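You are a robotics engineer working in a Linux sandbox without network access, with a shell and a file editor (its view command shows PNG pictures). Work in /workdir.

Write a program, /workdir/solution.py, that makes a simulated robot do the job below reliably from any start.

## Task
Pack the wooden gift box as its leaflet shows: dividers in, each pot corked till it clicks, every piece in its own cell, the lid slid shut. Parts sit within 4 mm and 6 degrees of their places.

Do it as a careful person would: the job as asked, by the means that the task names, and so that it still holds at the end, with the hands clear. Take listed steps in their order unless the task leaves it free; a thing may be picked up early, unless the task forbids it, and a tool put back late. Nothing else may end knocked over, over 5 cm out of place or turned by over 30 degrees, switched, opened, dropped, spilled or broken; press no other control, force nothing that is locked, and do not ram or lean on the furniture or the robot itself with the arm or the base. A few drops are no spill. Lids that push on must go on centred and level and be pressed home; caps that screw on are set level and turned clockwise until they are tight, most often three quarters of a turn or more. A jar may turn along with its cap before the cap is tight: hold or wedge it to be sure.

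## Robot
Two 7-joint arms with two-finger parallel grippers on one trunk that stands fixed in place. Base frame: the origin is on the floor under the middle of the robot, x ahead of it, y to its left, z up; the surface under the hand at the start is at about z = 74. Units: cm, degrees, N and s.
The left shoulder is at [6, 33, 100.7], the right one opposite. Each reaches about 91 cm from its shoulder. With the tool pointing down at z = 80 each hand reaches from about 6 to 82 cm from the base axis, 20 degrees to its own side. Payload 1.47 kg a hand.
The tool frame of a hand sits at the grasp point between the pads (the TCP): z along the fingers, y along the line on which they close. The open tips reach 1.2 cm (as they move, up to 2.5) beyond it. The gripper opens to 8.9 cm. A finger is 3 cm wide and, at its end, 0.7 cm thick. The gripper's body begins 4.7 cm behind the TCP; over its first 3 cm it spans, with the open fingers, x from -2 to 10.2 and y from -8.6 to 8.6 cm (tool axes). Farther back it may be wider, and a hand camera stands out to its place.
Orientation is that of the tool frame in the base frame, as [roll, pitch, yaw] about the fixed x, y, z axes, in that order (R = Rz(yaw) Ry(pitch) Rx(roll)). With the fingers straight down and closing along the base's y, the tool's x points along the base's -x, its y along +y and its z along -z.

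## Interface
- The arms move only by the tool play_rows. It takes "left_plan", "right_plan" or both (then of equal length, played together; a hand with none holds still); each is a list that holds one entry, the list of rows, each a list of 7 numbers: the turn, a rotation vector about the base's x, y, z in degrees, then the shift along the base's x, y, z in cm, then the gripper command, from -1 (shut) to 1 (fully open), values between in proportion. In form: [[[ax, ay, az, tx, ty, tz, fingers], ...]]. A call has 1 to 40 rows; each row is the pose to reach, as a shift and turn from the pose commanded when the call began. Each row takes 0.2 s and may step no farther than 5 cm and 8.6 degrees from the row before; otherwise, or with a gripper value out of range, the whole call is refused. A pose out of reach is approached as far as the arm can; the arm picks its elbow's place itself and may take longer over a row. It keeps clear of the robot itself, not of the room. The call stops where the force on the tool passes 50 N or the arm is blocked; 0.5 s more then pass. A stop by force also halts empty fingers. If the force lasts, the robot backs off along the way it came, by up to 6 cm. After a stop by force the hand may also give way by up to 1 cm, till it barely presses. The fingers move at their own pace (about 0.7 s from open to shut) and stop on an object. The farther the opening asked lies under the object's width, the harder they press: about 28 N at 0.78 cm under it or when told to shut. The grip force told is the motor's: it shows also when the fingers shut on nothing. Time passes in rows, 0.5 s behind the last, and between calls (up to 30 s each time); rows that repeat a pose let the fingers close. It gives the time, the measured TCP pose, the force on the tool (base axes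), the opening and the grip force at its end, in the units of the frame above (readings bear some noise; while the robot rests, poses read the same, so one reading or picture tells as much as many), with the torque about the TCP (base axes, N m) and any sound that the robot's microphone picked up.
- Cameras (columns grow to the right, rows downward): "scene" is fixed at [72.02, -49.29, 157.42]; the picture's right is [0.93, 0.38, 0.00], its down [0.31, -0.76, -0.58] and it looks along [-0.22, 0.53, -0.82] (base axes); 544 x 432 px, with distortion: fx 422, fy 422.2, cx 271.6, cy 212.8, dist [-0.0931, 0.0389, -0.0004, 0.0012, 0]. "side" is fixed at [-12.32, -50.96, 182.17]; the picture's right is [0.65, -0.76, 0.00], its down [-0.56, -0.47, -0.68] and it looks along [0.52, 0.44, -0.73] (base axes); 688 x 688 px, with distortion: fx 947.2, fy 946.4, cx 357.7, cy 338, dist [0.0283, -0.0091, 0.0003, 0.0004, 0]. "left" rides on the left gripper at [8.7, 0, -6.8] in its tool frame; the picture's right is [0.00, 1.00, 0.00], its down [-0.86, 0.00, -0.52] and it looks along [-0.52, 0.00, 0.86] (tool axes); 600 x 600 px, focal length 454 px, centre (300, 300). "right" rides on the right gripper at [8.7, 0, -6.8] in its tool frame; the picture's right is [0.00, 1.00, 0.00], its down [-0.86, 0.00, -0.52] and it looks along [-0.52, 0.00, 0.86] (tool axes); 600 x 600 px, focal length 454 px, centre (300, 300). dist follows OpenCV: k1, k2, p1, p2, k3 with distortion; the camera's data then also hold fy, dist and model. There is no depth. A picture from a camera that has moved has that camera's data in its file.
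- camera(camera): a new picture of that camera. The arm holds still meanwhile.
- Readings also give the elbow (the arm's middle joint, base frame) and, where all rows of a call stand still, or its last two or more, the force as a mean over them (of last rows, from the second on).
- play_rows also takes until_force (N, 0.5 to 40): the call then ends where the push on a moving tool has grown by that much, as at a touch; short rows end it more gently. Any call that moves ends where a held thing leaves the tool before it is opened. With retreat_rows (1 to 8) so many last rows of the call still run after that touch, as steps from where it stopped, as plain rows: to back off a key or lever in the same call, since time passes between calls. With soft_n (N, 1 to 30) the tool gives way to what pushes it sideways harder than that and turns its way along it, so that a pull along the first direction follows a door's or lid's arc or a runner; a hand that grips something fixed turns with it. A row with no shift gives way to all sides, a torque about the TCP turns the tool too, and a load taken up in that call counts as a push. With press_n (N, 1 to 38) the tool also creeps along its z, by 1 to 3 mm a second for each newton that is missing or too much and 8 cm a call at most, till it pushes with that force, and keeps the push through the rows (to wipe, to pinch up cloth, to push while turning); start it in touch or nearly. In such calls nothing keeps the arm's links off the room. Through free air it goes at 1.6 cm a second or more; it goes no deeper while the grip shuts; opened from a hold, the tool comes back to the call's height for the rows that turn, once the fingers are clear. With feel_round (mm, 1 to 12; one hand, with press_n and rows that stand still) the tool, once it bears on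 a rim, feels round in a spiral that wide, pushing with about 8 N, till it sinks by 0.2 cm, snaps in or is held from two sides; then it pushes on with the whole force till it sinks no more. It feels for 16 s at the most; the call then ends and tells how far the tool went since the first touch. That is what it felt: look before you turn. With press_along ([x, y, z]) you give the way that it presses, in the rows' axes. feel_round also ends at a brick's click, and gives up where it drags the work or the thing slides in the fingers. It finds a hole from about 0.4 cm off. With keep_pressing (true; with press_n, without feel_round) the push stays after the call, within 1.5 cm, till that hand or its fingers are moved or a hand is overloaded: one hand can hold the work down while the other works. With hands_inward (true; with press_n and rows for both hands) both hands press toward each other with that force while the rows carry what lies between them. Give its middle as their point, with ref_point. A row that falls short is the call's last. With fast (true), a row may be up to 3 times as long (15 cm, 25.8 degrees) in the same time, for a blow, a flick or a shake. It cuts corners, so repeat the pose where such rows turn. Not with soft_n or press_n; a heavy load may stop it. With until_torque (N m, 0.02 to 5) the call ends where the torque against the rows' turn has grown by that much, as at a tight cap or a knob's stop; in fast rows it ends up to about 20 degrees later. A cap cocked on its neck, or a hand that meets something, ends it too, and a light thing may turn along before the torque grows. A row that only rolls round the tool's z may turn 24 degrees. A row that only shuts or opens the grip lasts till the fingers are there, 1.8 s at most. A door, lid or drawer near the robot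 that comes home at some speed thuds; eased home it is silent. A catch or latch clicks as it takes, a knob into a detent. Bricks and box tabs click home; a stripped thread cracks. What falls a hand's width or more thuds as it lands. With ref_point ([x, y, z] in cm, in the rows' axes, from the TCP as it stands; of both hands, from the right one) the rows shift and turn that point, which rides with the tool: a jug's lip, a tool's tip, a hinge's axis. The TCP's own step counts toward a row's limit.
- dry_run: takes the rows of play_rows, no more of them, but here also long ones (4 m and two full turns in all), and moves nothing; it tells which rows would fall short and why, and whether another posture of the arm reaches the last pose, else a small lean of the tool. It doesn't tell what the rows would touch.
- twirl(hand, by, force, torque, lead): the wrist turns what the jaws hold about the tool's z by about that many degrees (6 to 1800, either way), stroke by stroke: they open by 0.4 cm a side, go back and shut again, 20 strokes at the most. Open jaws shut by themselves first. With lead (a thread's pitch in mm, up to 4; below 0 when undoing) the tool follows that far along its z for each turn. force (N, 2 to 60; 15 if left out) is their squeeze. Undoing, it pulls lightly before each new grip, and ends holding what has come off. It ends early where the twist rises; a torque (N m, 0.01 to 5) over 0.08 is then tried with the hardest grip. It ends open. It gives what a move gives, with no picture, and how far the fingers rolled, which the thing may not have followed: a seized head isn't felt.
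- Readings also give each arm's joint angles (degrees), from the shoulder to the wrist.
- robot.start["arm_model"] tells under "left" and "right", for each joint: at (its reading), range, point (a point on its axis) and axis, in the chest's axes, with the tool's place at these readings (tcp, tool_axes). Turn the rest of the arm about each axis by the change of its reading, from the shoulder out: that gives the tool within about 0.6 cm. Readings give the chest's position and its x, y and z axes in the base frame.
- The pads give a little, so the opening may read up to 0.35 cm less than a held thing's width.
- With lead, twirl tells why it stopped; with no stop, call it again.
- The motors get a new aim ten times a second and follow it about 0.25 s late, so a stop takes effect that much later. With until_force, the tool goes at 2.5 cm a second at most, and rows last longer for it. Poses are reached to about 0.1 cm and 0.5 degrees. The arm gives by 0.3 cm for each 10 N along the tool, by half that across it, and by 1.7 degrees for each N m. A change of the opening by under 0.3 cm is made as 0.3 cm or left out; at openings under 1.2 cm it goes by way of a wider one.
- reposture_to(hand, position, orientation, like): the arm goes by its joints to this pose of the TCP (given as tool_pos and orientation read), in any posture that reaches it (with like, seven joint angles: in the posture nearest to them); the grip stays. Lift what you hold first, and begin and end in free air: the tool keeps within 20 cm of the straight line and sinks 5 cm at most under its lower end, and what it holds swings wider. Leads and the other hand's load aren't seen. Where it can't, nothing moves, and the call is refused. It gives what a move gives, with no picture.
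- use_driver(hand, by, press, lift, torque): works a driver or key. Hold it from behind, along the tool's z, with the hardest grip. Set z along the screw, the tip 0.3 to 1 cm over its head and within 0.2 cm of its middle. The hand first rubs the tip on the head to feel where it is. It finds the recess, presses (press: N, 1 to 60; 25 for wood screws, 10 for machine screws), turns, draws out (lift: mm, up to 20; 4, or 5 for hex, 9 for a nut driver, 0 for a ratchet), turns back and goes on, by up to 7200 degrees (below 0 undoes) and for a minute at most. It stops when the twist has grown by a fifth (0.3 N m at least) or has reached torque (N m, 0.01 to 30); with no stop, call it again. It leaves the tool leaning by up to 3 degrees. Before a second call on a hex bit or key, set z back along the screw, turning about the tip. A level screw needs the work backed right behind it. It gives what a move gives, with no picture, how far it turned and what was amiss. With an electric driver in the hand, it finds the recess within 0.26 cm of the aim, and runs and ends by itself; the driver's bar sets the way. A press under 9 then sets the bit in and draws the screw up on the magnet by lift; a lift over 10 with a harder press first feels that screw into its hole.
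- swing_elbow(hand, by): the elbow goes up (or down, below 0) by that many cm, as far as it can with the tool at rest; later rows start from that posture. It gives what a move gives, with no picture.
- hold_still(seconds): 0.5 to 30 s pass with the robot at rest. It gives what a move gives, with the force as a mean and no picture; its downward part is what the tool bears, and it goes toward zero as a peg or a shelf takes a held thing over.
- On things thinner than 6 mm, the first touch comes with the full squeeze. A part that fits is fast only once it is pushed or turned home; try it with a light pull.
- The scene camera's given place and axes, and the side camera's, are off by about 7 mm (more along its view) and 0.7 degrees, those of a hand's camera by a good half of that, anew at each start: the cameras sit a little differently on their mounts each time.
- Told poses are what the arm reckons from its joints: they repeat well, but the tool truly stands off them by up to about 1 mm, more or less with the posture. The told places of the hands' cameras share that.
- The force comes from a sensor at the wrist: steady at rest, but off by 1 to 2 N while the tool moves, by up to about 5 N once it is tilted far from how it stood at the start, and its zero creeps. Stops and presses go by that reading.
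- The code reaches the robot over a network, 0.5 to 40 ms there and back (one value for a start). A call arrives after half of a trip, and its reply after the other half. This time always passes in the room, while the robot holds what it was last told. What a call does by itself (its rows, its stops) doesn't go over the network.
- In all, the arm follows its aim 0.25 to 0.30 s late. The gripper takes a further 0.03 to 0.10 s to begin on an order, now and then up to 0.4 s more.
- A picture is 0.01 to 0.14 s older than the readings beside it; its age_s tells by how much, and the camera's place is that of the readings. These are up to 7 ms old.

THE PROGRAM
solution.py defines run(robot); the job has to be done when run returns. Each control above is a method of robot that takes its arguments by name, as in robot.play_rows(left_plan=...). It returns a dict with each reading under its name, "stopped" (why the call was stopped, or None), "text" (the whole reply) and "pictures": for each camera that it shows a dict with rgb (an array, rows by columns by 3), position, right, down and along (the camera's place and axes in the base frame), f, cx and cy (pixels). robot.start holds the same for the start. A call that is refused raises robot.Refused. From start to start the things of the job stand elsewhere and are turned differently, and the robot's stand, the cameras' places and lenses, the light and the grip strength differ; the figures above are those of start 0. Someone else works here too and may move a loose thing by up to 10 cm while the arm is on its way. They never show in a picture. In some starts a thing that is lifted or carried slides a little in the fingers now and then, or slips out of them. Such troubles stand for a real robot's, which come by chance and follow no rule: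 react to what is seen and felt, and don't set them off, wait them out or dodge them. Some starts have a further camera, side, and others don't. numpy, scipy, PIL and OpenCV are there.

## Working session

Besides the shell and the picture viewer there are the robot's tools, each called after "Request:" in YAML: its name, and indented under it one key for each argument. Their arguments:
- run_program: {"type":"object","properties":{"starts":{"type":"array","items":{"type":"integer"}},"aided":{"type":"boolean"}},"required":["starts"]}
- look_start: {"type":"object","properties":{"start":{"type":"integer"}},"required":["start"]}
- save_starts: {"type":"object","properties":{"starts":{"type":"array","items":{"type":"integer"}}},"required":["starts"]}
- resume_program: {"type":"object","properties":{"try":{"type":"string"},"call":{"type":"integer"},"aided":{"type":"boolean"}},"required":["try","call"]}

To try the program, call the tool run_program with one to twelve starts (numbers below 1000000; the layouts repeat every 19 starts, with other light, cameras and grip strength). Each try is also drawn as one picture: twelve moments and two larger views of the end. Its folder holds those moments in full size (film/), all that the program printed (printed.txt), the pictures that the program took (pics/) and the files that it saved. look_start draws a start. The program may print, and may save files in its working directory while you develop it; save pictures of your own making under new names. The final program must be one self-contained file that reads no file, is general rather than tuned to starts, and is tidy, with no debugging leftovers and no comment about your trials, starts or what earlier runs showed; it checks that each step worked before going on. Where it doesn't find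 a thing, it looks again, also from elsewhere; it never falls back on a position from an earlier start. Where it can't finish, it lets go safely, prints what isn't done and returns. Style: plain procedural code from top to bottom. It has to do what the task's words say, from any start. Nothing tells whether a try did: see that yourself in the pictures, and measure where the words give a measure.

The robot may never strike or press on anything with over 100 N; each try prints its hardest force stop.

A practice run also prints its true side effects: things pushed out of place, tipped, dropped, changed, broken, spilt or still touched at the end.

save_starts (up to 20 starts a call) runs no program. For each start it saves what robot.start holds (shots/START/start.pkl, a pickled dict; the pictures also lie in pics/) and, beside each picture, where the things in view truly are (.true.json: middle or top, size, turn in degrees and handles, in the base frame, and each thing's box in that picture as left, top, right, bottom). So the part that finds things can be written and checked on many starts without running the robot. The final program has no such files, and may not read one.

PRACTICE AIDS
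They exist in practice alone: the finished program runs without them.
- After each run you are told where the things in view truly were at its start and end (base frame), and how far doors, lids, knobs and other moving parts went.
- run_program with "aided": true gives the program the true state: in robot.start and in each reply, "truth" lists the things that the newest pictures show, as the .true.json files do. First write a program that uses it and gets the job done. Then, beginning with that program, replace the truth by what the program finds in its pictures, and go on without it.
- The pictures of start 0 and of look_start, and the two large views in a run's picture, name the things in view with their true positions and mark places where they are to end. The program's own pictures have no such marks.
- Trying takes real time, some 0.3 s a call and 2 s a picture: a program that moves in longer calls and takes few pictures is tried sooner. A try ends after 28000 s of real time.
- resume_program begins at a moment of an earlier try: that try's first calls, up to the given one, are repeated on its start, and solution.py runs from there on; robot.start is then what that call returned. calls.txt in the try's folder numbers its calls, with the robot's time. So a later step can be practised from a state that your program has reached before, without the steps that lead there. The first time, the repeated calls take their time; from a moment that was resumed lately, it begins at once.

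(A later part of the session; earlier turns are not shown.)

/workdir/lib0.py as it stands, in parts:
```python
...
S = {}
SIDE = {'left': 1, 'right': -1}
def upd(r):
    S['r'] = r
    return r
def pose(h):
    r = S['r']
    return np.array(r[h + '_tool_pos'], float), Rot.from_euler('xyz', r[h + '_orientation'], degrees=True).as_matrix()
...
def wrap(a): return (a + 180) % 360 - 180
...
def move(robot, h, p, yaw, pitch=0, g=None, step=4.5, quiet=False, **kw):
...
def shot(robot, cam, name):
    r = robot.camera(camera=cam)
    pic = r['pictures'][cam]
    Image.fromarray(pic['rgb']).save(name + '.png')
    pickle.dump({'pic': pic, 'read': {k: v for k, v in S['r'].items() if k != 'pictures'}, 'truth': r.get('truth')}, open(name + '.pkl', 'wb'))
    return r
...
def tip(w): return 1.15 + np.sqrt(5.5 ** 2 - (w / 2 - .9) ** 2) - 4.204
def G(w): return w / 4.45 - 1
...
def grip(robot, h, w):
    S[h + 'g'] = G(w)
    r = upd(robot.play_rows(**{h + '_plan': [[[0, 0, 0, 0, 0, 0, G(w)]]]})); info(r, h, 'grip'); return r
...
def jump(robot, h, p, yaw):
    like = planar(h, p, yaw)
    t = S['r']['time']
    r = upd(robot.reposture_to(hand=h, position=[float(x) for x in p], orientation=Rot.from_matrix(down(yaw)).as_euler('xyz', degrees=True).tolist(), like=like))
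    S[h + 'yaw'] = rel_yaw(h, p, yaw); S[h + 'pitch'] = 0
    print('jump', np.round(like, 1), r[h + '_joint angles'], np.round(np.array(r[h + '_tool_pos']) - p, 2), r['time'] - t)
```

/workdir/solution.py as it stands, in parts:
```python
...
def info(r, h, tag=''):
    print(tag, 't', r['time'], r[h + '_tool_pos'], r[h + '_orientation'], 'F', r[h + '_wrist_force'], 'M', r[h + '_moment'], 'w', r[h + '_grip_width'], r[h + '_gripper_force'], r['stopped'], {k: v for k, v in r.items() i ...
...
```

```bash
cd /workdir
cat lib0.py > solution.py; cat >> solution.py <<'EOF'
def reach(h, p): return np.hypot(p[0] - 6, p[1] - 33 * SIDE[h])
def run(robot):
    upd(robot.start)
    T = {}
    def see(h, name):
        r = shot(robot, h, name)
        for t in r['truth']:
            key = t['name']
            if key in ('cork', 'short divider'):
                old = [k for k in T if k.startswith(key) and np.linalg.norm(np.array(T[k]['centre']) - t['centre']) < 1.5]
                key = old[0] if old else key + str(len(T))
            if key in T and np.linalg.norm(np.array(T[key]['centre']) - t['centre']) > 1.5 and S.get('hold') != key: print('MOVED', S['r']['time'], key, T[key]['centre'], t['centre'], t['yaw'])
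            T[key] = t
        return r['truth']
    def park(h): jump(robot, h, [30, 48 * SIDE[h], 104], 60 * SIDE[h])
    park('right')
    for h in ['left', 'right']:
        s = SIDE[h]; c = h[0].upper()
        jump(robot, h, [44, 30 * s, 108], 20 * s)
        move(robot, h, [44, 30 * s, 110], 12 * s, -15, quiet=True); see(h, c + 's0')
        grip(robot, h, 4.5); see(h, c + 'f0')
        move(robot, h, [44, 7 * s, 110], 0, -15, g=G(1), quiet=True); see(h, c + 'f1')
        grip(robot, h, 8.9); see(h, c + 's1')
        move(robot, h, [60, 18 * s, 102], 0, -12, quiet=True); see(h, c + 's2')
        B = np.array(T['gift box']['centre'])
        for k, rel in enumerate([25, 110, 190, 280]):
            az = np.degrees(np.arctan2(B[1] - 33 * s, B[0] - 6))
            p = B[:2] - np.array([np.cos(np.radians(az)), np.sin(np.radians(az))]) * max(2, reach(h, B) - 63)
            jump(robot, h, [*p, 95], az + s * rel); see(h, c + f'b{k}')
        park(h)
    names = [k for k in T if any(w in k for w in ('pot', 'burner', 'match h', 'cork', 'long div', 'lid')) ]
    prev = None
    for n, k in enumerate(names):
        t = T[k]; P = np.array(t['centre'][:2]); top = t['foot_top_z'][1]; w = 3.3 if 'pot' in k else 2.7
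        if 'lid' in k: P = P + 7.6 * np.array([np.cos(np.radians(t['yaw'])), np.sin(np.radians(t['yaw']))]); w = 1.6
        h = min(SIDE, key=lambda h: reach(h, P)); c = h[0].upper()
        if reach(h, P) > 68: continue
        if prev and prev != h: park(prev)
        prev = h
        d = P - np.array(T['gift box']['centre'][:2]); yaw = np.degrees(np.arctan2(-d[1], -d[0]))
        if 'div' in k: yaw = 180; w = .3
        if 'lid' in k: yaw = t['yaw'] + 90
        az = np.degrees(np.arctan2(P[1] - 33 * SIDE[h], P[0] - 6))
        if abs(wrap(yaw - az)) < 35: yaw = yaw + 180 if 'lid' in k else az + 35 * np.sign(wrap(yaw - az))
        z = top - (0.65 if 'pot' in k else 1.3) + tip(w)
        jump(robot, h, [*P, 90], yaw)
        move(robot, h, [*P, z + 5], yaw, g=G(w + 2.2), quiet=True); see(h, c + f'p{n}a')
        if 'cork' not in k and 'lid' not in k and np.linalg.norm(np.array(T[k]['centre'][:2]) - P) > .5: move(robot, h, [*P, 90], yaw, quiet=True); continue
        r = move(robot, h, [*P, z], yaw, until_force=6, quiet=True)
        if r['stopped']: print('BLOCKED', k); move(robot, h, [*P, 90], yaw, quiet=True); continue
        upd(robot.play_rows(**{h + '_plan': [[[0, 0, 0, 0, 0, 0, -1]]]})); S[h + 'g'] = -1; S['hold'] = k
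        w0 = S['r'][h + '_grip_width']
        def rel(tag):
            p, R = pose(h); tr = [x for x in see(h, c + f'p{n}{tag}') if x['name'] == t['name']]
            if not tr: print('REL', k, tag, 'unseen', S['r'][h + '_grip_width'], S['r']['stopped']); return
            x = min(tr, key=lambda x: np.linalg.norm(np.array(x['centre']) - p))
            print('REL', k, tag, np.round(R.T @ (np.array(x['centre']) - p), 1), x['tilt'], x['yaw'], S['r'][h + '_grip_width'], S['r']['stopped'], S['r'].get('heard'), S['r']['time'])
            return np.linalg.norm(np.array(x['centre']) - p)
        move(robot, h, [*P, z + 9], yaw, quiet=True); rel('b')
        Q = P + (np.array([42, 0]) - P) * .6
        if S['r'][h + '_grip_width'] > w0 - .2:
            move(robot, h, [*Q, z + 9], yaw, quiet=True)
            if not S['r']['stopped']: move(robot, h, [*P, z + 9], yaw, quiet=True)
            rel('c')
        if S['r'][h + '_grip_width'] > w0 - .2 and not S['r']['stopped']:
            move(robot, h, [*P, z + 2], yaw, quiet=True); move(robot, h, [*P, z], yaw, until_force=5, quiet=True)
            upd(robot.play_rows(**{h + '_plan': [[[0, 0, 0, 0, 0, 0, G(w + 1.5)]]]})); S[h + 'g'] = G(w + 1.5)
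        else: print('LOST', k, S['r']['text'][:300])
        move(robot, h, [*pose(h)[0][:2], 90], yaw, quiet=True); T[k]['centre'] = t['centre']
EOF
sed -i 's/^    print(.jump.*$/    pass/; s/info(r, h, .grip.); return r/return r/' solution.py
```

```text
(no output)
```

Request:
run_program:
  starts: [1,2,3,4]
  aided: true

```text
start 1: the program ran to its end; ended at 250 s after 198 calls; force stops 0; side effects: none; picture: runs/007_start1/film.png
truly, at the start (base frame, cm): gift box middle [61.1, 7.9, 77.7], turned 29.0 degrees; long divider middle [56.5, 29.1, 76.1], turned 0.0 degrees; short divider middle [56.5, 25.5, 76.1], turned 0.0 degrees; short divider middle [56.5, 21.9, 76.1], turned 0.0 degrees; red pot middle [40.6, 5.8, 76.2], turned -132.0 degrees; green pot middle [42.5, 26.6, 76.2], turned 169.0 degrees; purple pot middle [43.5, 16.2, 76.2], turned -122.0 degrees; yellow pot middle [45.0, -2.9, 76.2], turned -174.0 degrees; brass burner middle [50.1, -29.3, 76.8], turned -87.0 degrees; match holder middle [41.5, -11.9, 76.8], turned -5.0 degrees; sliding lid middle [56.5, -15.3, 75.0], turned -90.0 degrees; cork middle [68.3, -5.6, 75.0], turned 169.0 degrees; cork middle [33.7, 2.3, 75.0], turned 146.0 degrees; cork middle [44.7, -20.5, 75.0], turned 86.0 degrees; cork middle [34.3, -19.3, 75.0], turned -36.0 degrees; sandal packet middle [43.5, 40.5, 75.1], turned -87.0 degrees
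truly, at the end (base frame, cm): gift box middle [61.1, 7.9, 77.7], turned 29.0 degrees; long divider middle [56.5, 27.6, 75.5], turned 0.0 degrees; short divider middle [56.5, 25.5, 76.1], turned 0.0 degrees; short divider middle [56.5, 21.9, 76.1], turned 0.0 degrees; red pot middle [40.6, 5.9, 76.2], turned -131.0 degrees; green pot middle [42.5, 26.6, 76.2], turned 169.0 degrees; purple pot middle [43.6, 16.1, 76.2], turned -122.0 degrees; yellow pot middle [45.0, -2.9, 76.2], turned -174.0 degrees; brass burner middle [50.1, -29.3, 76.8], turned -87.0 degrees; match holder middle [41.6, -11.9, 76.8], turned -5.0 degrees; sliding lid middle [56.5, -15.3, 75.0], turned -90.0 degrees; cork middle [68.3, -5.6, 75.0], turned 169.0 degrees; cork middle [33.6, 2.2, 75.0], turned 147.0 degrees; cork middle [44.8, -20.4, 75.0], turned 86.0 degrees; cork middle [34.2, -19.4, 75.0], turned -36.0 degrees; mould half middle [37.3, -40.0, 76.3], turned -90.0 degrees
truly, parts that move: mailer right front ear turns from 90 (shut) to 0 (open) degrees: -0 at the start, -0 to -0 on the way, -0 at the end
REL long divider b [ 0.1 -0.1  2.8] 1 0.0 0.29 None None 62.8
REL long divider c [ 0.  -0.   2.8] 0 0.0 0.29 None None 66.1
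REL red pot b [0.  0.1 4. ] 0 -132.0 3.33 None None 80.0
REL red pot c [-0.   0.   3.9] 0 -132.0 3.33 None None 82.4
REL green pot b [-0.  0.  4.] 0 169.0 3.39 None None 100.0
REL green pot c [-0.   0.1  3.9] 0 170.0 3.39 None None 103.0
REL purple pot b [ 0.  -0.   3.9] 1 -122.0 3.39 None None 116.5
REL purple pot c [-0.  -0.   3.9] 1 -122.0 3.39 None None 119.0
REL yellow pot b [-0. -0.  4.] 0 -174.0 3.39 None None 138.1
REL yellow pot c [-0.1 -0.   4. ] 0 -174.0 3.39 None None 139.8
REL brass burner b [-0.  -0.1  3.9] 0 -87.0 2.75 None None 156.0
REL brass burner c [ 0.1 -0.1  4. ] 0 -87.0 2.75 None None 159.3
REL match holder b [-0.1 -0.   3.8] 1 -5.0 2.59 None None 171.8
REL match holder c [-0.  -0.   3.9] 0 -5.0 2.59 None None 173.8
REL sliding lid b [ 0.1 -7.5  2.1] 0 -90.0 1.6 None None 187.6
REL sliding lid c [ 0.  -7.5  2.1] 0 -90.0 1.6 None None 190.6
REL cork12 b [0.1 0.  2.1] 1 147.0 2.72 None None 207.2
REL cork12 c [0.1 0.1 2.2] 1 147.0 2.72 None None 209.2
REL cork13 b [-0.1 -0.   2.2] 0 86.0 2.72 None None 228.4
REL cork13 c [-0.1 -0.   2.2] 1 86.0 2.72 None None 230.8
REL cork14 b [ 0.  -0.1  2.4] 1 -36.0 2.72 None None 242.5
REL cork14 c [ 0.1 -0.   2.3] 0 -36.0 2.72 None None 245.2

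start 2: the program ran to its end; ended at 338 s after 220 calls; force stops 0; side effects: none; picture: runs/007_start2/film.png
truly, at the start (base frame, cm): gift box middle [62.4, 15.6, 77.7], turned 101.0 degrees; long divider middle [56.5, 34.1, 76.1], turned 0.0 degrees; short divider middle [56.5, 30.5, 76.1], turned 0.0 degrees; short divider middle [56.5, 26.9, 76.1], turned 0.0 degrees; red pot middle [37.6, -14.9, 76.2], turned -11.0 degrees; green pot middle [39.7, 2.6, 76.2], turned 88.0 degrees; purple pot middle [39.6, 32.9, 76.2], turned -41.0 degrees; yellow pot middle [39.3, 11.5, 76.2], turned 13.0 degrees; brass burner middle [45.0, -8.2, 76.8], turned -61.0 degrees; match holder middle [48.4, 7.9, 76.8], turned -59.0 degrees; sliding lid middle [59.5, -13.4, 75.0], turned -104.0 degrees; cork middle [45.9, -21.2, 75.0], turned -179.0 degrees; cork middle [45.2, 23.4, 75.0], turned 119.0 degrees; cork middle [51.5, 0.5, 75.0], turned -107.0 degrees; cork middle [37.4, -25.7, 75.0], turned 30.0 degrees; sandal packet middle [43.5, 45.5, 75.1], turned -87.0 degrees
truly, at the end (base frame, cm): gift box middle [62.4, 15.6, 77.7], turned 101.0 degrees; long divider middle [56.6, 38.1, 74.1], turned 1.0 degrees; short divider middle [56.5, 30.5, 76.1], turned 0.0 degrees; short divider middle [56.5, 26.9, 76.1], turned 0.0 degrees; red pot middle [37.6, -14.9, 76.2], turned -10.0 degrees; green pot middle [39.5, 2.6, 76.2], turned 88.0 degrees; purple pot middle [39.6, 32.8, 76.2], turned -41.0 degrees; yellow pot middle [39.4, 11.5, 76.2], turned 13.0 degrees; brass burner middle [45.0, -8.2, 76.8], turned -61.0 degrees; match holder middle [48.3, 7.8, 76.8], turned -58.0 degrees; sliding lid middle [59.5, -13.5, 75.0], turned -104.0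 degrees; cork middle [45.9, -21.2, 75.0], turned -178.0 degrees; cork middle [45.1, 23.4, 75.0], turned 119.0 degrees; cork middle [51.4, 0.4, 75.0], turned -106.0 degrees; cork middle [37.5, -25.8, 75.0], turned 29.0 degrees; mould half middle [37.3, -35.0, 76.3], turned -90.0 degrees
REL long divider b [0.1 0.1 2.7] 1 -1.0 0.27 None None 67.4
REL long divider c [0.1 0.1 2.7] 1 -1.0 0.27 None None 70.8
REL red pot b [ 0.  -0.1  4. ] 1 -11.0 3.27 None None 92.4
REL red pot c [ 0.  -0.1  4. ] 0 -10.0 3.27 None None 95.2
REL green pot b [0.  0.  3.8] 1 88.0 3.4 None None 115.9
REL green pot c [-0.   0.   3.9] 0 88.0 3.4 None None 117.8
REL purple pot b [ 0.  -0.1  3.9] 1 -40.0 3.4 None None 134.7
REL purple pot c [-0.  -0.   3.8] 1 -40.0 3.4 None None 157.9
REL yellow pot b [-0.1 -0.1  4. ] 0 13.0 3.4 None None 175.7
REL yellow pot c [-0.  0.  4.] 0 13.0 3.4 None None 179.6
REL brass burner b [-0.   0.   3.9] 1 -61.0 2.75 None None 198.7
REL brass burner c [ 0. -0.  4.] 1 -61.0 2.75 None None 200.9
REL match holder b [ 0.  -0.   3.8] 0 -59.0 2.59 None None 222.7
REL match holder c [0.  0.  3.9] 0 -59.0 2.59 None None 224.9
REL sliding lid b [-0.  -7.6  2.2] 1 -104.0 1.59 None None 242.4
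REL sliding lid c [-0.  -7.5  2.2] 1 -104.0 1.59 None None 245.4
MOVED 254.2 mould half [37.3, -35.0, 76.3] [43.8, -35.0, 76.3] -90.0
REL cork11 b [-0.1  0.   2.1] 0 -179.0 2.75 None None 259.5
REL cork11 c [-0.1 -0.   2.1] 0 -179.0 2.75 None None 262.1
REL cork12 b [ 0.1 -0.1  2.1] 0 119.0 2.73 None None 285.9
REL cork12 c [ 0.1 -0.1  2.2] 1 119.0 2.73 None None 289.1
REL cork13 b [0.  0.1 2.1] 0 -106.0 2.75 None None 305.5
REL cork13 c [-0.   0.1  2.1] 0 -107.0 2.75 None None 307.8
MOVED 322.4 mould half [43.8, -35.0, 76.3] [37.3, -35.0, 76.3] -90.0
REL cork14 b [ 0.  -0.   2.2] 0 30.0 2.73 None None 327.4
REL cork14 c [-0.   0.   2.3] 0 30.0 2.73 None None 332.0

start 3: the program ran to its end; ended at 278 s after 199 calls; force stops 0; side effects: none; picture: runs/007_start3/film.png
truly, at the start (base frame, cm): gift box middle [70.1, 2.8, 77.7], turned -90.0 degrees; long divider middle [66.5, 24.1, 76.1], turned 0.0 degrees; short divider middle [66.5, 20.5, 76.1], turned 0.0 degrees; short divider middle [66.5, 16.9, 76.1], turned 0.0 degrees; red pot middle [45.9, 7.3, 76.2], turned -47.0 degrees; green pot middle [48.1, 24.2, 76.2], turned -93.0 degrees; purple pot middle [53.6, 13.2, 76.2], turned 1.0 degrees; yellow pot middle [52.9, -22.7, 76.2], turned 176.0 degrees; brass burner middle [45.6, 15.8, 76.8], turned -33.0 degrees; match holder middle [45.2, -27.2, 76.8], turned -111.0 degrees; sliding lid middle [72.7, -25.0, 75.0], turned 82.0 degrees; cork middle [58.1, -5.6, 75.0], turned -116.0 degrees; cork middle [56.7, -28.6, 75.0], turned -167.0 degrees; cork middle [69.8, -10.9, 75.0], turned -4.0 degrees; cork middle [58.2, 7.5, 75.0], turned 145.0 degrees; sandal packet middle [53.5, 35.5, 75.1], turned -87.0 degrees
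truly, at the end (base frame, cm): gift box middle [70.1, 2.8, 77.7], turned -90.0 degrees; long divider middle [66.5, 24.1, 76.1], turned 0.0 degrees; short divider middle [66.5, 20.5, 76.1], turned 0.0 degrees; short divider middle [66.5, 16.9, 76.1], turned 0.0 degrees; red pot middle [46.0, 7.3, 76.2], turned -47.0 degrees; green pot middle [48.1, 24.2, 76.2], turned -92.0 degrees; purple pot middle [53.6, 13.3, 76.2], turned 0.0 degrees; yellow pot middle [52.9, -22.7, 76.2], turned 176.0 degrees; brass burner middle [45.6, 15.7, 76.8], turned -33.0 degrees; match holder middle [45.2, -27.2, 76.8], turned -111.0 degrees; sliding lid middle [72.7, -25.0, 75.0], turned 82.0 degrees; cork middle [58.0, -5.6, 75.0], turned -116.0 degrees; cork middle [56.7, -28.5, 75.0], turned -167.0 degrees; cork middle [69.8, -10.9, 75.0], turned -4.0 degrees; cork middle [58.2, 7.5, 75.0], turned 145.0 degrees; sandal packet middle [53.5, 35.5, 75.1], turned -87.0 degrees
truly, parts that move: mailer right wall top turns from 90 (shut) to 0 (open) degrees: -0 at the start, -0 to -0 on the way, -0 at the end
REL long divider b [ 0.  -0.   2.8] 0 0.0 0.28 None None 65.3
REL long divider c [0.  0.1 2.8] 0 0.0 0.28 None None 68.8
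REL red pot b [-0.2 -0.   3.9] 1 -47.0 3.36 None None 83.2
REL red pot c [-0.1 -0.   3.9] 0 -47.0 3.36 None None 85.4
REL green pot b [-0.1  0.   3.8] 0 -93.0 3.32 None None 102.6
REL green pot c [-0.1  0.   3.9] 0 -93.0 3.32 None None 105.5
REL purple pot b [0.  0.  3.9] 1 0.0 3.4 None None 119.0
REL purple pot c [0.1 0.1 3.9] 1 0.0 3.4 None None 121.7
MOVED 140.4 mould half [47.3, -45.0, 76.3] [53.8, -45.0, 76.3] -90.0
REL yellow pot b [ 0.  -0.   3.9] 0 176.0 3.4 None None 146.0
REL yellow pot c [0.1 0.  3.9] 0 176.0 3.4 None None 149.0
REL brass burner b [-0.  0.  4.] 1 -33.0 2.76 None None 173.1
REL brass burner c [-0.  -0.   3.9] 1 -33.0 2.76 None None 175.7
MOVED 194.0 mould half [53.8, -45.0, 76.3] [47.3, -45.0, 76.3] -90.0
REL match holder b [-0.1  0.   3.9] 0 -112.0 2.6 None None 198.9
REL match holder c [-0.   0.   3.9] 0 -111.0 2.6 None None 201.9
REL cork11 b [ 0.1 -0.   2.1] 0 -116.0 2.76 None None 214.5
REL cork11 c [ 0.1 -0.1  2.1] 1 -116.0 2.76 None None 217.4
REL cork12 b [-0.  -0.   2.2] 0 -166.0 2.76 None None 229.7
REL cork12 c [-0.  -0.   2.1] 0 -167.0 2.76 None None 233.0
REL cork13 b [-0.1 -0.   2.2] 0 -4.0 2.76 None None 245.8
REL cork13 c [ 0.  -0.   2.1] 0 -4.0 2.76 None None 248.9
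REL cork14 b [ 0.  -0.   2.1] 1 144.0 2.76 None None 270.4
REL cork14 c [-0.  -0.   2.3] 0 144.0 2.72 None None 272.9

start 4: the program ran to its end; ended at 275 s after 203 calls; force stops 0; side effects: none; picture: runs/007_start4/film.png
truly, at the start (base frame, cm): gift box middle [63.5, -7.5, 77.7], turned 90.0 degrees; long divider middle [61.5, 14.1, 76.1], turned 0.0 degrees; short divider middle [61.5, 10.5, 76.1], turned 0.0 degrees; short divider middle [61.5, 6.9, 76.1], turned 0.0 degrees; red pot middle [44.4, -11.8, 76.2], turned -19.0 degrees; green pot middle [45.0, 15.8, 76.2], turned 137.0 degrees; purple pot middle [40.3, 5.8, 76.2], turned -17.0 degrees; yellow pot middle [41.0, -22.7, 76.2], turned 175.0 degrees; brass burner middle [51.0, -21.0, 76.8], turned 97.0 degrees; match holder middle [52.6, -30.2, 76.8], turned -51.0 degrees; sliding lid middle [69.3, -29.0, 75.0], turned -87.0 degrees; cork middle [56.1, -45.0, 75.0], turned -64.0 degrees; cork middle [39.9, -31.1, 75.0], turned 60.0 degrees; cork middle [51.5, -37.6, 75.0], turned -171.0 degrees; cork middle [54.0, -13.1, 75.0], turned -101.0 degrees; sandal packet middle [48.5, 25.5, 75.1], turned -87.0 degrees
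truly, at the end (base frame, cm): gift box middle [61.8, -6.3, 77.7], turned 89.0 degrees; long divider middle [61.5, 14.1, 76.1], turned 0.0 degrees; short divider middle [61.5, 10.5, 76.1], turned 0.0 degrees; short divider middle [61.5, 6.9, 76.1], turned 0.0 degrees; red pot middle [44.4, -11.8, 76.2], turned -19.0 degrees; green pot middle [45.0, 15.8, 76.2], turned 136.0 degrees; purple pot middle [40.2, 5.7, 76.2], turned -18.0 degrees; yellow pot middle [41.0, -22.7, 76.2], turned 175.0 degrees; brass burner middle [50.9, -21.0, 76.8], turned 96.0 degrees; match holder middle [52.6, -30.2, 76.8], turned -52.0 degrees; sliding lid middle [69.3, -29.0, 75.0], turned -87.0 degrees; cork middle [56.1, -45.0, 75.0], turned -64.0 degrees; cork middle [39.9, -31.2, 75.0], turned 57.0 degrees; cork middle [51.5, -37.7, 75.0], turned -172.0 degrees; cork middle [54.0, -13.1, 75.0], turned -101.0 degrees; mailer front wall middle [41.0, 51.0, 74.1], turned to 0.0 degrees (shut 90.0, open 0.0)
truly, parts that move: mailer front wall turns from 90 (shut) to 0 (open) degrees: 0 at the start, 0 to 0 on the way, 0 at the end
REL long divider b [-0.1  0.   2.8] 0 0.0 0.27 None None 66.3
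REL long divider c [-0.1 -0.   2.7] 0 0.0 0.27 None None 69.2
REL red pot b [-0. -0.  4.] 0 -19.0 3.32 None None 87.2
REL red pot c [-0. -0.  4.] 0 -19.0 3.32 None None 89.3
REL green pot b [-0.1  0.   3.8] 0 137.0 3.32 None None 109.1
REL green pot c [-0.1 -0.   3.9] 0 137.0 3.32 None None 111.6
REL purple pot b [ 0.1 -0.   3.9] 1 -17.0 3.32 None None 129.3
REL purple pot c [ 0.1 -0.1  3.9] 1 -17.0 3.32 None None 131.1
REL yellow pot b [ 0. -0.  4.] 0 175.0 3.4 None None 151.7
REL yellow pot c [0.1 0.  3.9] 0 175.0 3.4 None None 156.1
REL brass burner b [ 0.1 -0.   3.9] 0 96.0 2.72 None None 169.3
REL brass burner c [0.  0.  3.8] 0 96.0 2.72 None None 172.1
REL match holder b [-0.   0.   3.8] 0 -51.0 2.57 None None 183.9
REL match holder c [-0.   0.   4.2] 0 -52.0 2.57 None None 188.0
REL sliding lid b [-0.  -7.6  2.3] 1 -87.0 1.6 None None 202.6
REL sliding lid c [ 0.1 -7.6  2.3] 1 -87.0 1.6 None None 207.0
REL cork11 b [0.  0.  2.2] 1 -65.0 2.75 None None 221.8
REL cork11 c [0.  0.  2.2] 0 -64.0 2.75 None None 226.8
REL cork12 b [0.  0.  2.1] 0 60.0 2.75 None None 240.3
REL cork12 c [-0.   0.1  2.2] 0 60.0 2.75 None None 245.1
REL cork13 b [0.1 0.  2.1] 1 -171.0 2.75 None None 259.3
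REL cork13 c [ 0.  -0.   2.1] 1 -171.0 2.75 None None 264.5
BLOCKED cork14
```

```bash
cd /workdir
python3 - <<'EOF'
s=open('/workdir/solution.py').read()
s=s.replace("def run(robot):\n","LOG = open('log.txt', 'w')\ndef print(*a): LOG.write(' '.join(map(str, a)) + '\\n'); LOG.flush()\ndef run(robot):\n")
s=s.replace("S['hold'] = k\n","S['hold'] = k; P = pose(h)[0][:2]\n")
s=s.replace("if 'pot' in k else 2.7\n","if 'pot' in k else 2.7\n        if 'mould' in k: continue\n")
s+='''    park(h)
    h = 'left'; t = T['gift box']; B = np.array(t['centre'][:2]); a = np.radians(t['yaw']); v = np.array([-np.sin(a), np.cos(a)])
    P = min([B + 5.6 * v, B - 5.6 * v], key=lambda p: reach(h, p))
    if reach(h, P) > 68: return
    yaw = max([t['yaw'], t['yaw'] + 180], key=lambda y: abs(wrap(y - np.degrees(np.arctan2(P[1] - 33, P[0] - 6)))))
    jump(robot, h, [*P, 90], yaw); move(robot, h, [*P, 86], yaw, g=G(3.5), quiet=True); see(h, 'Lw0')
    info(move(robot, h, [*P, 79 + tip(1)], yaw, until_force=6, quiet=True), h, 'BOX'); grip(robot, h, 0)
    info(move(robot, h, [*P, 87 + tip(1)], yaw, step=1.5, quiet=True), h, 'BOX'); print('BOX', see(h, 'Lw1')[0])
    info(move(robot, h, [P[0] - 4, P[1], 87 + tip(1)], yaw + 20, step=1.5, quiet=True), h, 'BOX'); print('BOX', see(h, 'Lw2')[0])
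    move(robot, h, [*P, 87 + tip(1)], yaw, quiet=True)
    info(move(robot, h, [*P, 78.5 + tip(1)], yaw, until_force=8, quiet=True), h, 'BOX'); grip(robot, h, 3); move(robot, h, [*P, 90], yaw, quiet=True)
'''
open('/workdir/solution.py','w').write(s)
EOF
cp solution.py collect.py
```

```text
(no output)
```

Request:
run_program:
  starts: [6,8,9,10,11,13,17,18]
  aided: true

```text
start 6: the program ran to its end; ended at 309 s after 226 calls; force stops 0; side effects: none; picture: runs/008_start6/film.png
truly, at the start (base frame, cm): gift box middle [54.2, 0.3, 77.7], turned -104.0 degrees; long divider middle [51.5, 19.1, 76.1], turned 0.0 degrees; short divider middle [51.5, 15.5, 76.1], turned 0.0 degrees; short divider middle [51.5, 11.9, 76.1], turned 0.0 degrees; red pot middle [41.9, 8.1, 76.2], turned -92.0 degrees; green pot middle [30.4, 33.5, 76.2], turned -177.0 degrees; purple pot middle [40.5, -6.4, 76.2], turned 170.0 degrees; yellow pot middle [33.4, -4.2, 76.2], turned -65.0 degrees; brass burner middle [41.0, -19.3, 76.8], turned 30.0 degrees; match holder middle [31.1, 8.5, 76.8], turned 27.0 degrees; sliding lid middle [53.1, -29.3, 75.0], turned 180.0 degrees; cork middle [38.9, -28.1, 75.0], turned 88.0 degrees; cork middle [32.5, -28.4, 75.0], turned -61.0 degrees; cork middle [33.8, -22.4, 75.0], turned -129.0 degrees; cork middle [56.3, -19.1, 75.0], turned -39.0 degrees; sandal packet middle [38.5, 30.5, 75.1], turned -87.0 degrees
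truly, at the end (base frame, cm): gift box middle [54.4, 0.6, 78.5], turned -104.0 degrees; long divider middle [51.5, 17.6, 75.5], turned 0.0 degrees; short divider middle [51.5, 15.5, 76.1], turned 0.0 degrees; short divider middle [51.5, 11.9, 76.1], turned 0.0 degrees; red pot middle [41.8, 8.2, 76.2], turned -92.0 degrees; green pot middle [30.5, 33.5, 76.2], turned -177.0 degrees; purple pot middle [40.5, -6.5, 76.2], turned 169.0 degrees; yellow pot middle [33.5, -4.1, 76.2], turned -65.0 degrees; brass burner middle [41.0, -19.3, 76.8], turned 29.0 degrees; match holder middle [31.1, 8.5, 76.8], turned 26.0 degrees; sliding lid middle [53.1, -29.4, 75.0], turned 180.0 degrees; cork middle [38.8, -28.0, 75.0], turned 88.0 degrees; cork middle [32.4, -28.4, 75.0], turned -62.0 degrees; cork middle [33.8, -22.4, 75.0], turned -129.0 degrees; cork middle [56.1, -19.2, 75.0], turned -39.0 degrees; mould half middle [32.3, -50.0, 76.3], turned -90.0 degrees
truly, parts that move: mailer right front ear turns from 90 (shut) to 0 (open) degrees: -0 at the start, -0 to -0 on the way, -0 at the end

start 8: the program ran to its end; ended at 285 s after 212 calls; force stops 0; side effects: none; picture: runs/008_start8/film.png
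truly, at the start (base frame, cm): gift box middle [64.2, 11.8, 77.7], turned -92.0 degrees; long divider middle [61.5, 34.1, 76.1], turned 0.0 degrees; short divider middle [61.5, 30.5, 76.1], turned 0.0 degrees; short divider middle [61.5, 26.9, 76.1], turned 0.0 degrees; red pot middle [40.0, 14.3, 76.2], turned -64.0 degrees; green pot middle [49.1, 33.4, 76.2], turned 17.0 degrees; purple pot middle [44.8, 24.7, 76.2], turned 127.0 degrees; yellow pot middle [53.2, 5.9, 76.2], turned 115.0 degrees; brass burner middle [45.2, -0.3, 76.8], turned 148.0 degrees; match holder middle [52.2, 26.4, 76.8], turned -20.0 degrees; sliding lid middle [62.3, -7.8, 75.0], turned 22.0 degrees; cork middle [39.0, -0.5, 75.0], turned 100.0 degrees; cork middle [41.6, -15.5, 75.0], turned -2.0 degrees; cork middle [47.0, -11.4, 75.0], turned 88.0 degrees; cork middle [39.7, -10.0, 75.0], turned -43.0 degrees; sandal packet middle [48.5, 45.5, 75.1], turned -87.0 degrees
truly, at the end (base frame, cm): gift box middle [64.3, 11.8, 77.7], turned -92.0 degrees; long divider middle [61.5, 34.1, 76.1], turned 0.0 degrees; short divider middle [61.5, 30.5, 76.1], turned 0.0 degrees; short divider middle [61.5, 26.9, 76.1], turned 0.0 degrees; red pot middle [40.0, 14.3, 76.2], turned -64.0 degrees; green pot middle [49.1, 33.5, 76.2], turned 18.0 degrees; purple pot middle [44.7, 24.7, 76.2], turned 127.0 degrees; yellow pot middle [53.2, 6.0, 76.2], turned 114.0 degrees; brass burner middle [45.2, -0.3, 76.8], turned 145.0 degrees; match holder middle [52.2, 26.4, 76.8], turned -21.0 degrees; sliding lid middle [62.3, -7.8, 75.0], turned 22.0 degrees; cork middle [38.9, -0.5, 75.0], turned 100.0 degrees; cork middle [41.6, -15.5, 75.0], turned -2.0 degrees; cork middle [47.0, -11.4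, 75.0], turned 89.0 degrees; cork middle [39.6, -10.0, 75.0], turned -44.0 degrees; gift box leaflet middle [86.1, 5.6, 87.3], turned -91.0 degrees
truly, parts that move: mailer right front ear turns from 90 (shut) to 0 (open) degrees: -0 at the start, -0 to -0 on the way, -0 at the end

start 9: the program ran to its end; ended at 306 s after 226 calls; force stops 0; side effects: none; picture: runs/008_start9/film.png
truly, at the start (base frame, cm): gift box middle [53.6, -7.5, 77.7], turned 86.0 degrees; long divider middle [56.5, 14.1, 76.1], turned 0.0 degrees; short divider middle [56.5, 10.5, 76.1], turned 0.0 degrees; short divider middle [56.5, 6.9, 76.1], turned 0.0 degrees; red pot middle [47.2, 18.8, 76.2], turned -34.0 degrees; green pot middle [44.9, 6.9, 76.2], turned -136.0 degrees; purple pot middle [35.7, 20.8, 76.2], turned 91.0 degrees; yellow pot middle [35.4, -16.3, 76.2], turned -122.0 degrees; brass burner middle [37.0, 1.6, 76.8], turned -42.0 degrees; match holder middle [67.5, -18.1, 76.8], turned -146.0 degrees; sliding lid middle [62.4, -35.4, 75.0], turned -102.0 degrees; cork middle [38.4, -6.0, 75.0], turned -79.0 degrees; cork middle [48.0, -33.8, 75.0], turned -83.0 degrees; cork middle [48.8, -22.5, 75.0], turned -119.0 degrees; cork middle [36.0, -43.5, 75.0], turned 121.0 degrees; sandal packet middle [43.5, 25.5, 75.1], turned -87.0 degrees
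truly, at the end (base frame, cm): gift box middle [53.6, -7.6, 77.7], turned 86.0 degrees; long divider middle [56.4, 14.1, 76.1], turned 0.0 degrees; short divider middle [56.5, 10.5, 76.1], turned 0.0 degrees; short divider middle [56.5, 6.9, 76.1], turned 0.0 degrees; red pot middle [47.2, 18.8, 76.2], turned -33.0 degrees; green pot middle [44.8, 7.0, 76.2], turned -136.0 degrees; purple pot middle [35.7, 20.7, 76.2], turned 92.0 degrees; yellow pot middle [35.4, -16.2, 76.2], turned -122.0 degrees; brass burner middle [37.0, 1.6, 76.8], turned -41.0 degrees; match holder middle [67.4, -18.1, 76.8], turned -145.0 degrees; sliding lid middle [62.3, -35.5, 75.0], turned -102.0 degrees; cork middle [38.3, -5.9, 75.0], turned -79.0 degrees; cork middle [47.9, -33.7, 75.0], turned -82.0 degrees; cork middle [48.8, -22.5, 75.0], turned -119.0 degrees; cork middle [35.9, -43.5, 75.0], turned 122.0 degrees; mould half middle [37.3, -55.0, 76.3], turned -90.0 degrees
truly, parts that move: mailer front wall turns from 90 (shut) to 0 (open) degrees: 0 at the start, 0 to 0 on the way, 0 at the end

start 10: the program ran to its end; ended at 256 s after 194 calls; force stops 0; side effects: none; picture: runs/008_start10/film.png
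truly, at the start (base frame, cm): gift box middle [65.3, -9.5, 77.7], turned 8.0 degrees; long divider middle [61.5, 14.1, 76.1], turned 0.0 degrees; short divider middle [61.5, 10.5, 76.1], turned 0.0 degrees; short divider middle [61.5, 6.9, 76.1], turned 0.0 degrees; red pot middle [42.9, -10.7, 76.2], turned 178.0 degrees; green pot middle [42.7, 1.6, 76.2], turned -157.0 degrees; purple pot middle [50.8, 0.9, 76.2], turned 49.0 degrees; yellow pot middle [45.5, 11.2, 76.2], turned 12.0 degrees; brass burner middle [72.5, -29.5, 76.8], turned -3.0 degrees; match holder middle [47.0, -30.5, 76.8], turned -67.0 degrees; sliding lid middle [60.4, -33.1, 75.0], turned -85.0 degrees; cork middle [49.8, -22.2, 75.0], turned 175.0 degrees; cork middle [50.2, -16.3, 75.0], turned 84.0 degrees; cork middle [47.9, -37.5, 75.0], turned -152.0 degrees; cork middle [49.0, -9.4, 75.0], turned 155.0 degrees; sandal packet middle [48.5, 25.5, 75.1], turned -87.0 degrees
truly, at the end (base frame, cm): gift box middle [65.3, -9.5, 77.7], turned 8.0 degrees; long divider middle [61.4, 14.1, 76.1], turned 0.0 degrees; short divider middle [61.5, 10.5, 76.1], turned 0.0 degrees; short divider middle [61.5, 6.9, 76.1], turned 0.0 degrees; red pot middle [42.9, -10.7, 76.2], turned 178.0 degrees; green pot middle [42.6, 1.7, 76.2], turned -157.0 degrees; purple pot middle [48.5, -4.0, 76.2], turned 48.0 degrees; yellow pot middle [45.5, 11.3, 76.2], turned 12.0 degrees; brass burner middle [72.4, -29.5, 76.8], turned -4.0 degrees; match holder middle [47.0, -30.5, 76.8], turned -67.0 degrees; sliding lid middle [60.5, -33.1, 75.0], turned -85.0 degrees; cork middle [49.8, -22.2, 75.0], turned 176.0 degrees; cork middle [50.3, -16.4, 75.0], turned 83.0 degrees; cork middle [47.9, -37.6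, 75.0], turned -152.0 degrees; cork middle [49.0, -9.4, 75.0], turned 155.0 degrees; mould half middle [42.3, -55.0, 76.3], turned -90.0 degrees
truly, parts that move: mailer front wall turns from 90 (shut) to 0 (open) degrees: 0 at the start, 0 to 0 on the way, 0 at the end

start 11: the program ran to its end; ended at 249 s after 177 calls; force stops 0; side effects: none; picture: runs/008_start11/film.png
truly, at the start (base frame, cm): gift box middle [60.1, 15.0, 77.7], turned -91.0 degrees; long divider middle [66.5, 34.1, 76.1], turned 0.0 degrees; short divider middle [66.5, 30.5, 76.1], turned 0.0 degrees; short divider middle [66.5, 26.9, 76.1], turned 0.0 degrees; red pot middle [44.7, 20.7, 76.2], turned 61.0 degrees; green pot middle [53.0, 28.4, 76.2], turned -81.0 degrees; purple pot middle [50.9, 38.3, 76.2], turned -80.0 degrees; yellow pot middle [74.3, 15.0, 76.2], turned -24.0 degrees; brass burner middle [78.0, 5.8, 76.8], turned 53.0 degrees; match holder middle [60.3, -6.4, 76.8], turned 162.0 degrees; sliding lid middle [76.7, -14.6, 75.0], turned -128.0 degrees; cork middle [63.2, 0.3, 75.0], turned -20.0 degrees; cork middle [48.0, 2.6, 75.0], turned 26.0 degrees; cork middle [67.9, 2.3, 75.0], turned 1.0 degrees; cork middle [54.3, 1.6, 75.0], turned -93.0 degrees; filling plate middle [47.0, -57.0, 74.5], turned -90.0 degrees
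truly, at the end (base frame, cm): gift box middle [60.2, 15.0, 77.7], turned -91.0 degrees; long divider middle [66.6, 34.1, 76.1], turned 0.0 degrees; short divider middle [66.5, 30.5, 76.1], turned 0.0 degrees; short divider middle [66.5, 26.9, 76.1], turned 0.0 degrees; red pot middle [44.6, 21.0, 76.2], turned 61.0 degrees; green pot middle [53.0, 28.5, 76.2], turned -81.0 degrees; purple pot middle [50.9, 38.3, 76.2], turned -82.0 degrees; yellow pot middle [74.3, 15.0, 76.2], turned -24.0 degrees; brass burner middle [78.0, 5.8, 76.8], turned 53.0 degrees; match holder middle [60.2, -6.4, 76.8], turned 162.0 degrees; sliding lid middle [76.8, -14.7, 75.0], turned -128.0 degrees; cork middle [63.1, 0.3, 75.0], turned -19.0 degrees; cork middle [48.0, 2.7, 75.0], turned 25.0 degrees; cork middle [68.0, 2.4, 75.0], turned 1.0 degrees; cork middle [54.3, 1.7, 75.0], turned -94.0 degrees; sandal packet middle [53.5, 45.5, 75.1], turned -87.0 degrees
truly, parts that move: mailer right front ear turns from 90 (shut) to 0 (open) degrees: -0 at the start, -0 to -0 on the way, -0 at the end

start 13: the program ran to its end; ended at 280 s after 210 calls; force stops 0; side effects: none; picture: runs/008_start13/film.png
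truly, at the start (base frame, cm): gift box middle [66.6, -5.3, 77.7], turned -102.0 degrees; long divider middle [66.5, 14.1, 76.1], turned 0.0 degrees; short divider middle [66.5, 10.5, 76.1], turned 0.0 degrees; short divider middle [66.5, 6.9, 76.1], turned 0.0 degrees; red pot middle [47.6, 5.4, 76.2], turned -105.0 degrees; green pot middle [45.1, 15.5, 76.2], turned -154.0 degrees; purple pot middle [55.0, -26.7, 76.2], turned -57.0 degrees; yellow pot middle [55.1, -34.9, 76.2], turned -115.0 degrees; brass burner middle [51.5, -6.1, 76.8], turned 65.0 degrees; match holder middle [47.6, -19.5, 76.8], turned -26.0 degrees; sliding lid middle [70.0, -34.9, 75.0], turned 0.0 degrees; cork middle [64.8, -21.9, 75.0], turned -87.0 degrees; cork middle [47.7, -33.9, 75.0], turned -71.0 degrees; cork middle [54.2, -13.7, 75.0], turned -173.0 degrees; cork middle [49.3, -41.3, 75.0], turned -172.0 degrees; sandal packet middle [53.5, 25.5, 75.1], turned -87.0 degrees
truly, at the end (base frame, cm): gift box middle [61.4, -4.0, 78.4], turned -84.0 degrees; long divider middle [66.5, 14.1, 76.1], turned 0.0 degrees; short divider middle [66.5, 10.5, 76.1], turned 0.0 degrees; short divider middle [66.5, 6.9, 76.1], turned 0.0 degrees; red pot middle [47.6, 5.5, 76.2], turned -105.0 degrees; green pot middle [45.1, 15.5, 76.2], turned -154.0 degrees; purple pot middle [55.1, -26.7, 76.2], turned -56.0 degrees; yellow pot middle [55.1, -35.0, 76.2], turned -115.0 degrees; brass burner middle [51.6, -6.1, 76.8], turned 65.0 degrees; match holder middle [47.6, -19.4, 76.8], turned -27.0 degrees; sliding lid middle [70.0, -34.9, 75.0], turned 0.0 degrees; cork middle [64.6, -21.9, 75.0], turned -87.0 degrees; cork middle [47.7, -33.8, 75.0], turned -71.0 degrees; cork middle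 [54.3, -13.7, 75.0], turned -170.0 degrees; cork middle [49.2, -41.3, 75.0], turned -172.0 degrees; gift box leaflet middle [86.6, 0.4, 87.3], turned -90.0 degrees
truly, parts that move: mailer front wall turns from 90 (shut) to 0 (open) degrees: 0 at the start, 0 to 0 on the way, 0 at the end

start 17: the program ran to its end; ended at 311 s after 228 calls; force stops 0; side effects: none; picture: runs/008_start17/film.png
truly, at the start (base frame, cm): gift box middle [55.5, 13.3, 77.7], turned 82.0 degrees; long divider middle [56.5, 34.1, 76.1], turned 0.0 degrees; short divider middle [56.5, 30.5, 76.1], turned 0.0 degrees; short divider middle [56.5, 26.9, 76.1], turned 0.0 degrees; red pot middle [44.1, 33.5, 76.2], turned -107.0 degrees; green pot middle [67.2, 24.8, 76.2], turned -88.0 degrees; purple pot middle [34.5, 28.5, 76.2], turned -92.0 degrees; yellow pot middle [42.4, 17.4, 76.2], turned 0.0 degrees; brass burner middle [42.9, -24.4, 76.8], turned -163.0 degrees; match holder middle [35.0, -6.1, 76.8], turned 113.0 degrees; sliding lid middle [57.9, -10.1, 75.0], turned -121.0 degrees; cork middle [39.2, 4.7, 75.0], turned 80.0 degrees; cork middle [43.1, -15.5, 75.0], turned 63.0 degrees; cork middle [33.2, 8.4, 75.0], turned 20.0 degrees; cork middle [44.7, -0.5, 75.0], turned -51.0 degrees; sandal packet middle [43.5, 45.5, 75.1], turned -87.0 degrees
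truly, at the end (base frame, cm): gift box middle [55.5, 13.1, 77.7], turned 82.0 degrees; long divider middle [56.5, 34.1, 76.1], turned 0.0 degrees; short divider middle [56.5, 30.5, 76.1], turned 0.0 degrees; short divider middle [56.5, 26.9, 76.1], turned 0.0 degrees; red pot middle [44.1, 33.5, 76.2], turned -106.0 degrees; green pot middle [67.1, 24.8, 76.2], turned -89.0 degrees; purple pot middle [34.4, 28.6, 76.2], turned -92.0 degrees; yellow pot middle [42.5, 17.4, 76.2], turned 0.0 degrees; brass burner middle [42.9, -24.4, 76.8], turned -163.0 degrees; match holder middle [35.0, -6.1, 76.8], turned 113.0 degrees; sliding lid middle [58.0, -10.0, 75.0], turned -121.0 degrees; cork middle [39.2, 4.7, 75.0], turned 79.0 degrees; cork middle [43.0, -15.5, 75.0], turned 63.0 degrees; cork middle [33.3, 8.4, 75.0], turned 20.0 degrees; cork middle [44.7, -0.5, 75.0], turned -51.0 degrees; filling plate middle [37.0, -57.0, 74.5], turned -90.0 degrees

start 18: the program ran to its end; ended at 288 s after 206 calls; force stops 0; side effects: none; picture: runs/008_start18/film.png
truly, at the start (base frame, cm): gift box middle [61.4, 17.5, 77.7], turned 2.0 degrees; long divider middle [61.5, 34.1, 76.1], turned 0.0 degrees; short divider middle [61.5, 30.5, 76.1], turned 0.0 degrees; short divider middle [61.5, 26.9, 76.1], turned 0.0 degrees; red pot middle [54.9, 5.5, 76.2], turned 51.0 degrees; green pot middle [48.3, 32.1, 76.2], turned 50.0 degrees; purple pot middle [44.4, 21.8, 76.2], turned -165.0 degrees; yellow pot middle [47.2, 11.1, 76.2], turned 55.0 degrees; brass burner middle [49.3, -5.7, 76.8], turned 7.0 degrees; match holder middle [71.0, 3.8, 76.8], turned -78.0 degrees; sliding lid middle [62.7, -15.8, 75.0], turned 10.0 degrees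; cork middle [47.3, -22.6, 75.0], turned 24.0 degrees; cork middle [62.2, 4.0, 75.0], turned -111.0 degrees; cork middle [41.1, -20.8, 75.0], turned -56.0 degrees; cork middle [43.1, -4.0, 75.0], turned -35.0 degrees; sandal packet middle [48.5, 45.5, 75.1], turned -87.0 degrees
truly, at the end (base frame, cm): gift box middle [61.3, 17.4, 77.7], turned 2.0 degrees; long divider middle [61.5, 38.6, 74.1], turned 0.0 degrees; short divider middle [61.5, 30.5, 76.1], turned 0.0 degrees; short divider middle [61.5, 26.9, 76.1], turned 0.0 degrees; red pot middle [49.1, 6.3, 76.1], turned 59.0 degrees; green pot middle [48.2, 32.0, 76.2], turned 50.0 degrees; purple pot middle [44.3, 21.8, 76.2], turned -167.0 degrees; yellow pot middle [46.9, 11.4, 76.2], turned 54.0 degrees; brass burner middle [49.3, -5.6, 76.8], turned 6.0 degrees; match holder middle [71.0, 3.8, 76.8], turned -78.0 degrees; sliding lid middle [62.6, -15.8, 75.0], turned 10.0 degrees; cork middle [46.6, -22.6, 75.0], turned 15.0 degrees; cork middle [62.1, 3.9, 75.0], turned -111.0 degrees; cork middle [41.1, -20.9, 75.0], turned -56.0 degrees; cork middle [43.2, -4.0, 75.0], turned -35.0 degrees; rose packet middle [59.0, 46.0, 75.1], turned -90.0 degrees
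truly, parts that move: mailer right front ear turns from 90 (shut) to 0 (open) degrees: -0 at the start, -0 to -0 on the way, -0 at the end
```

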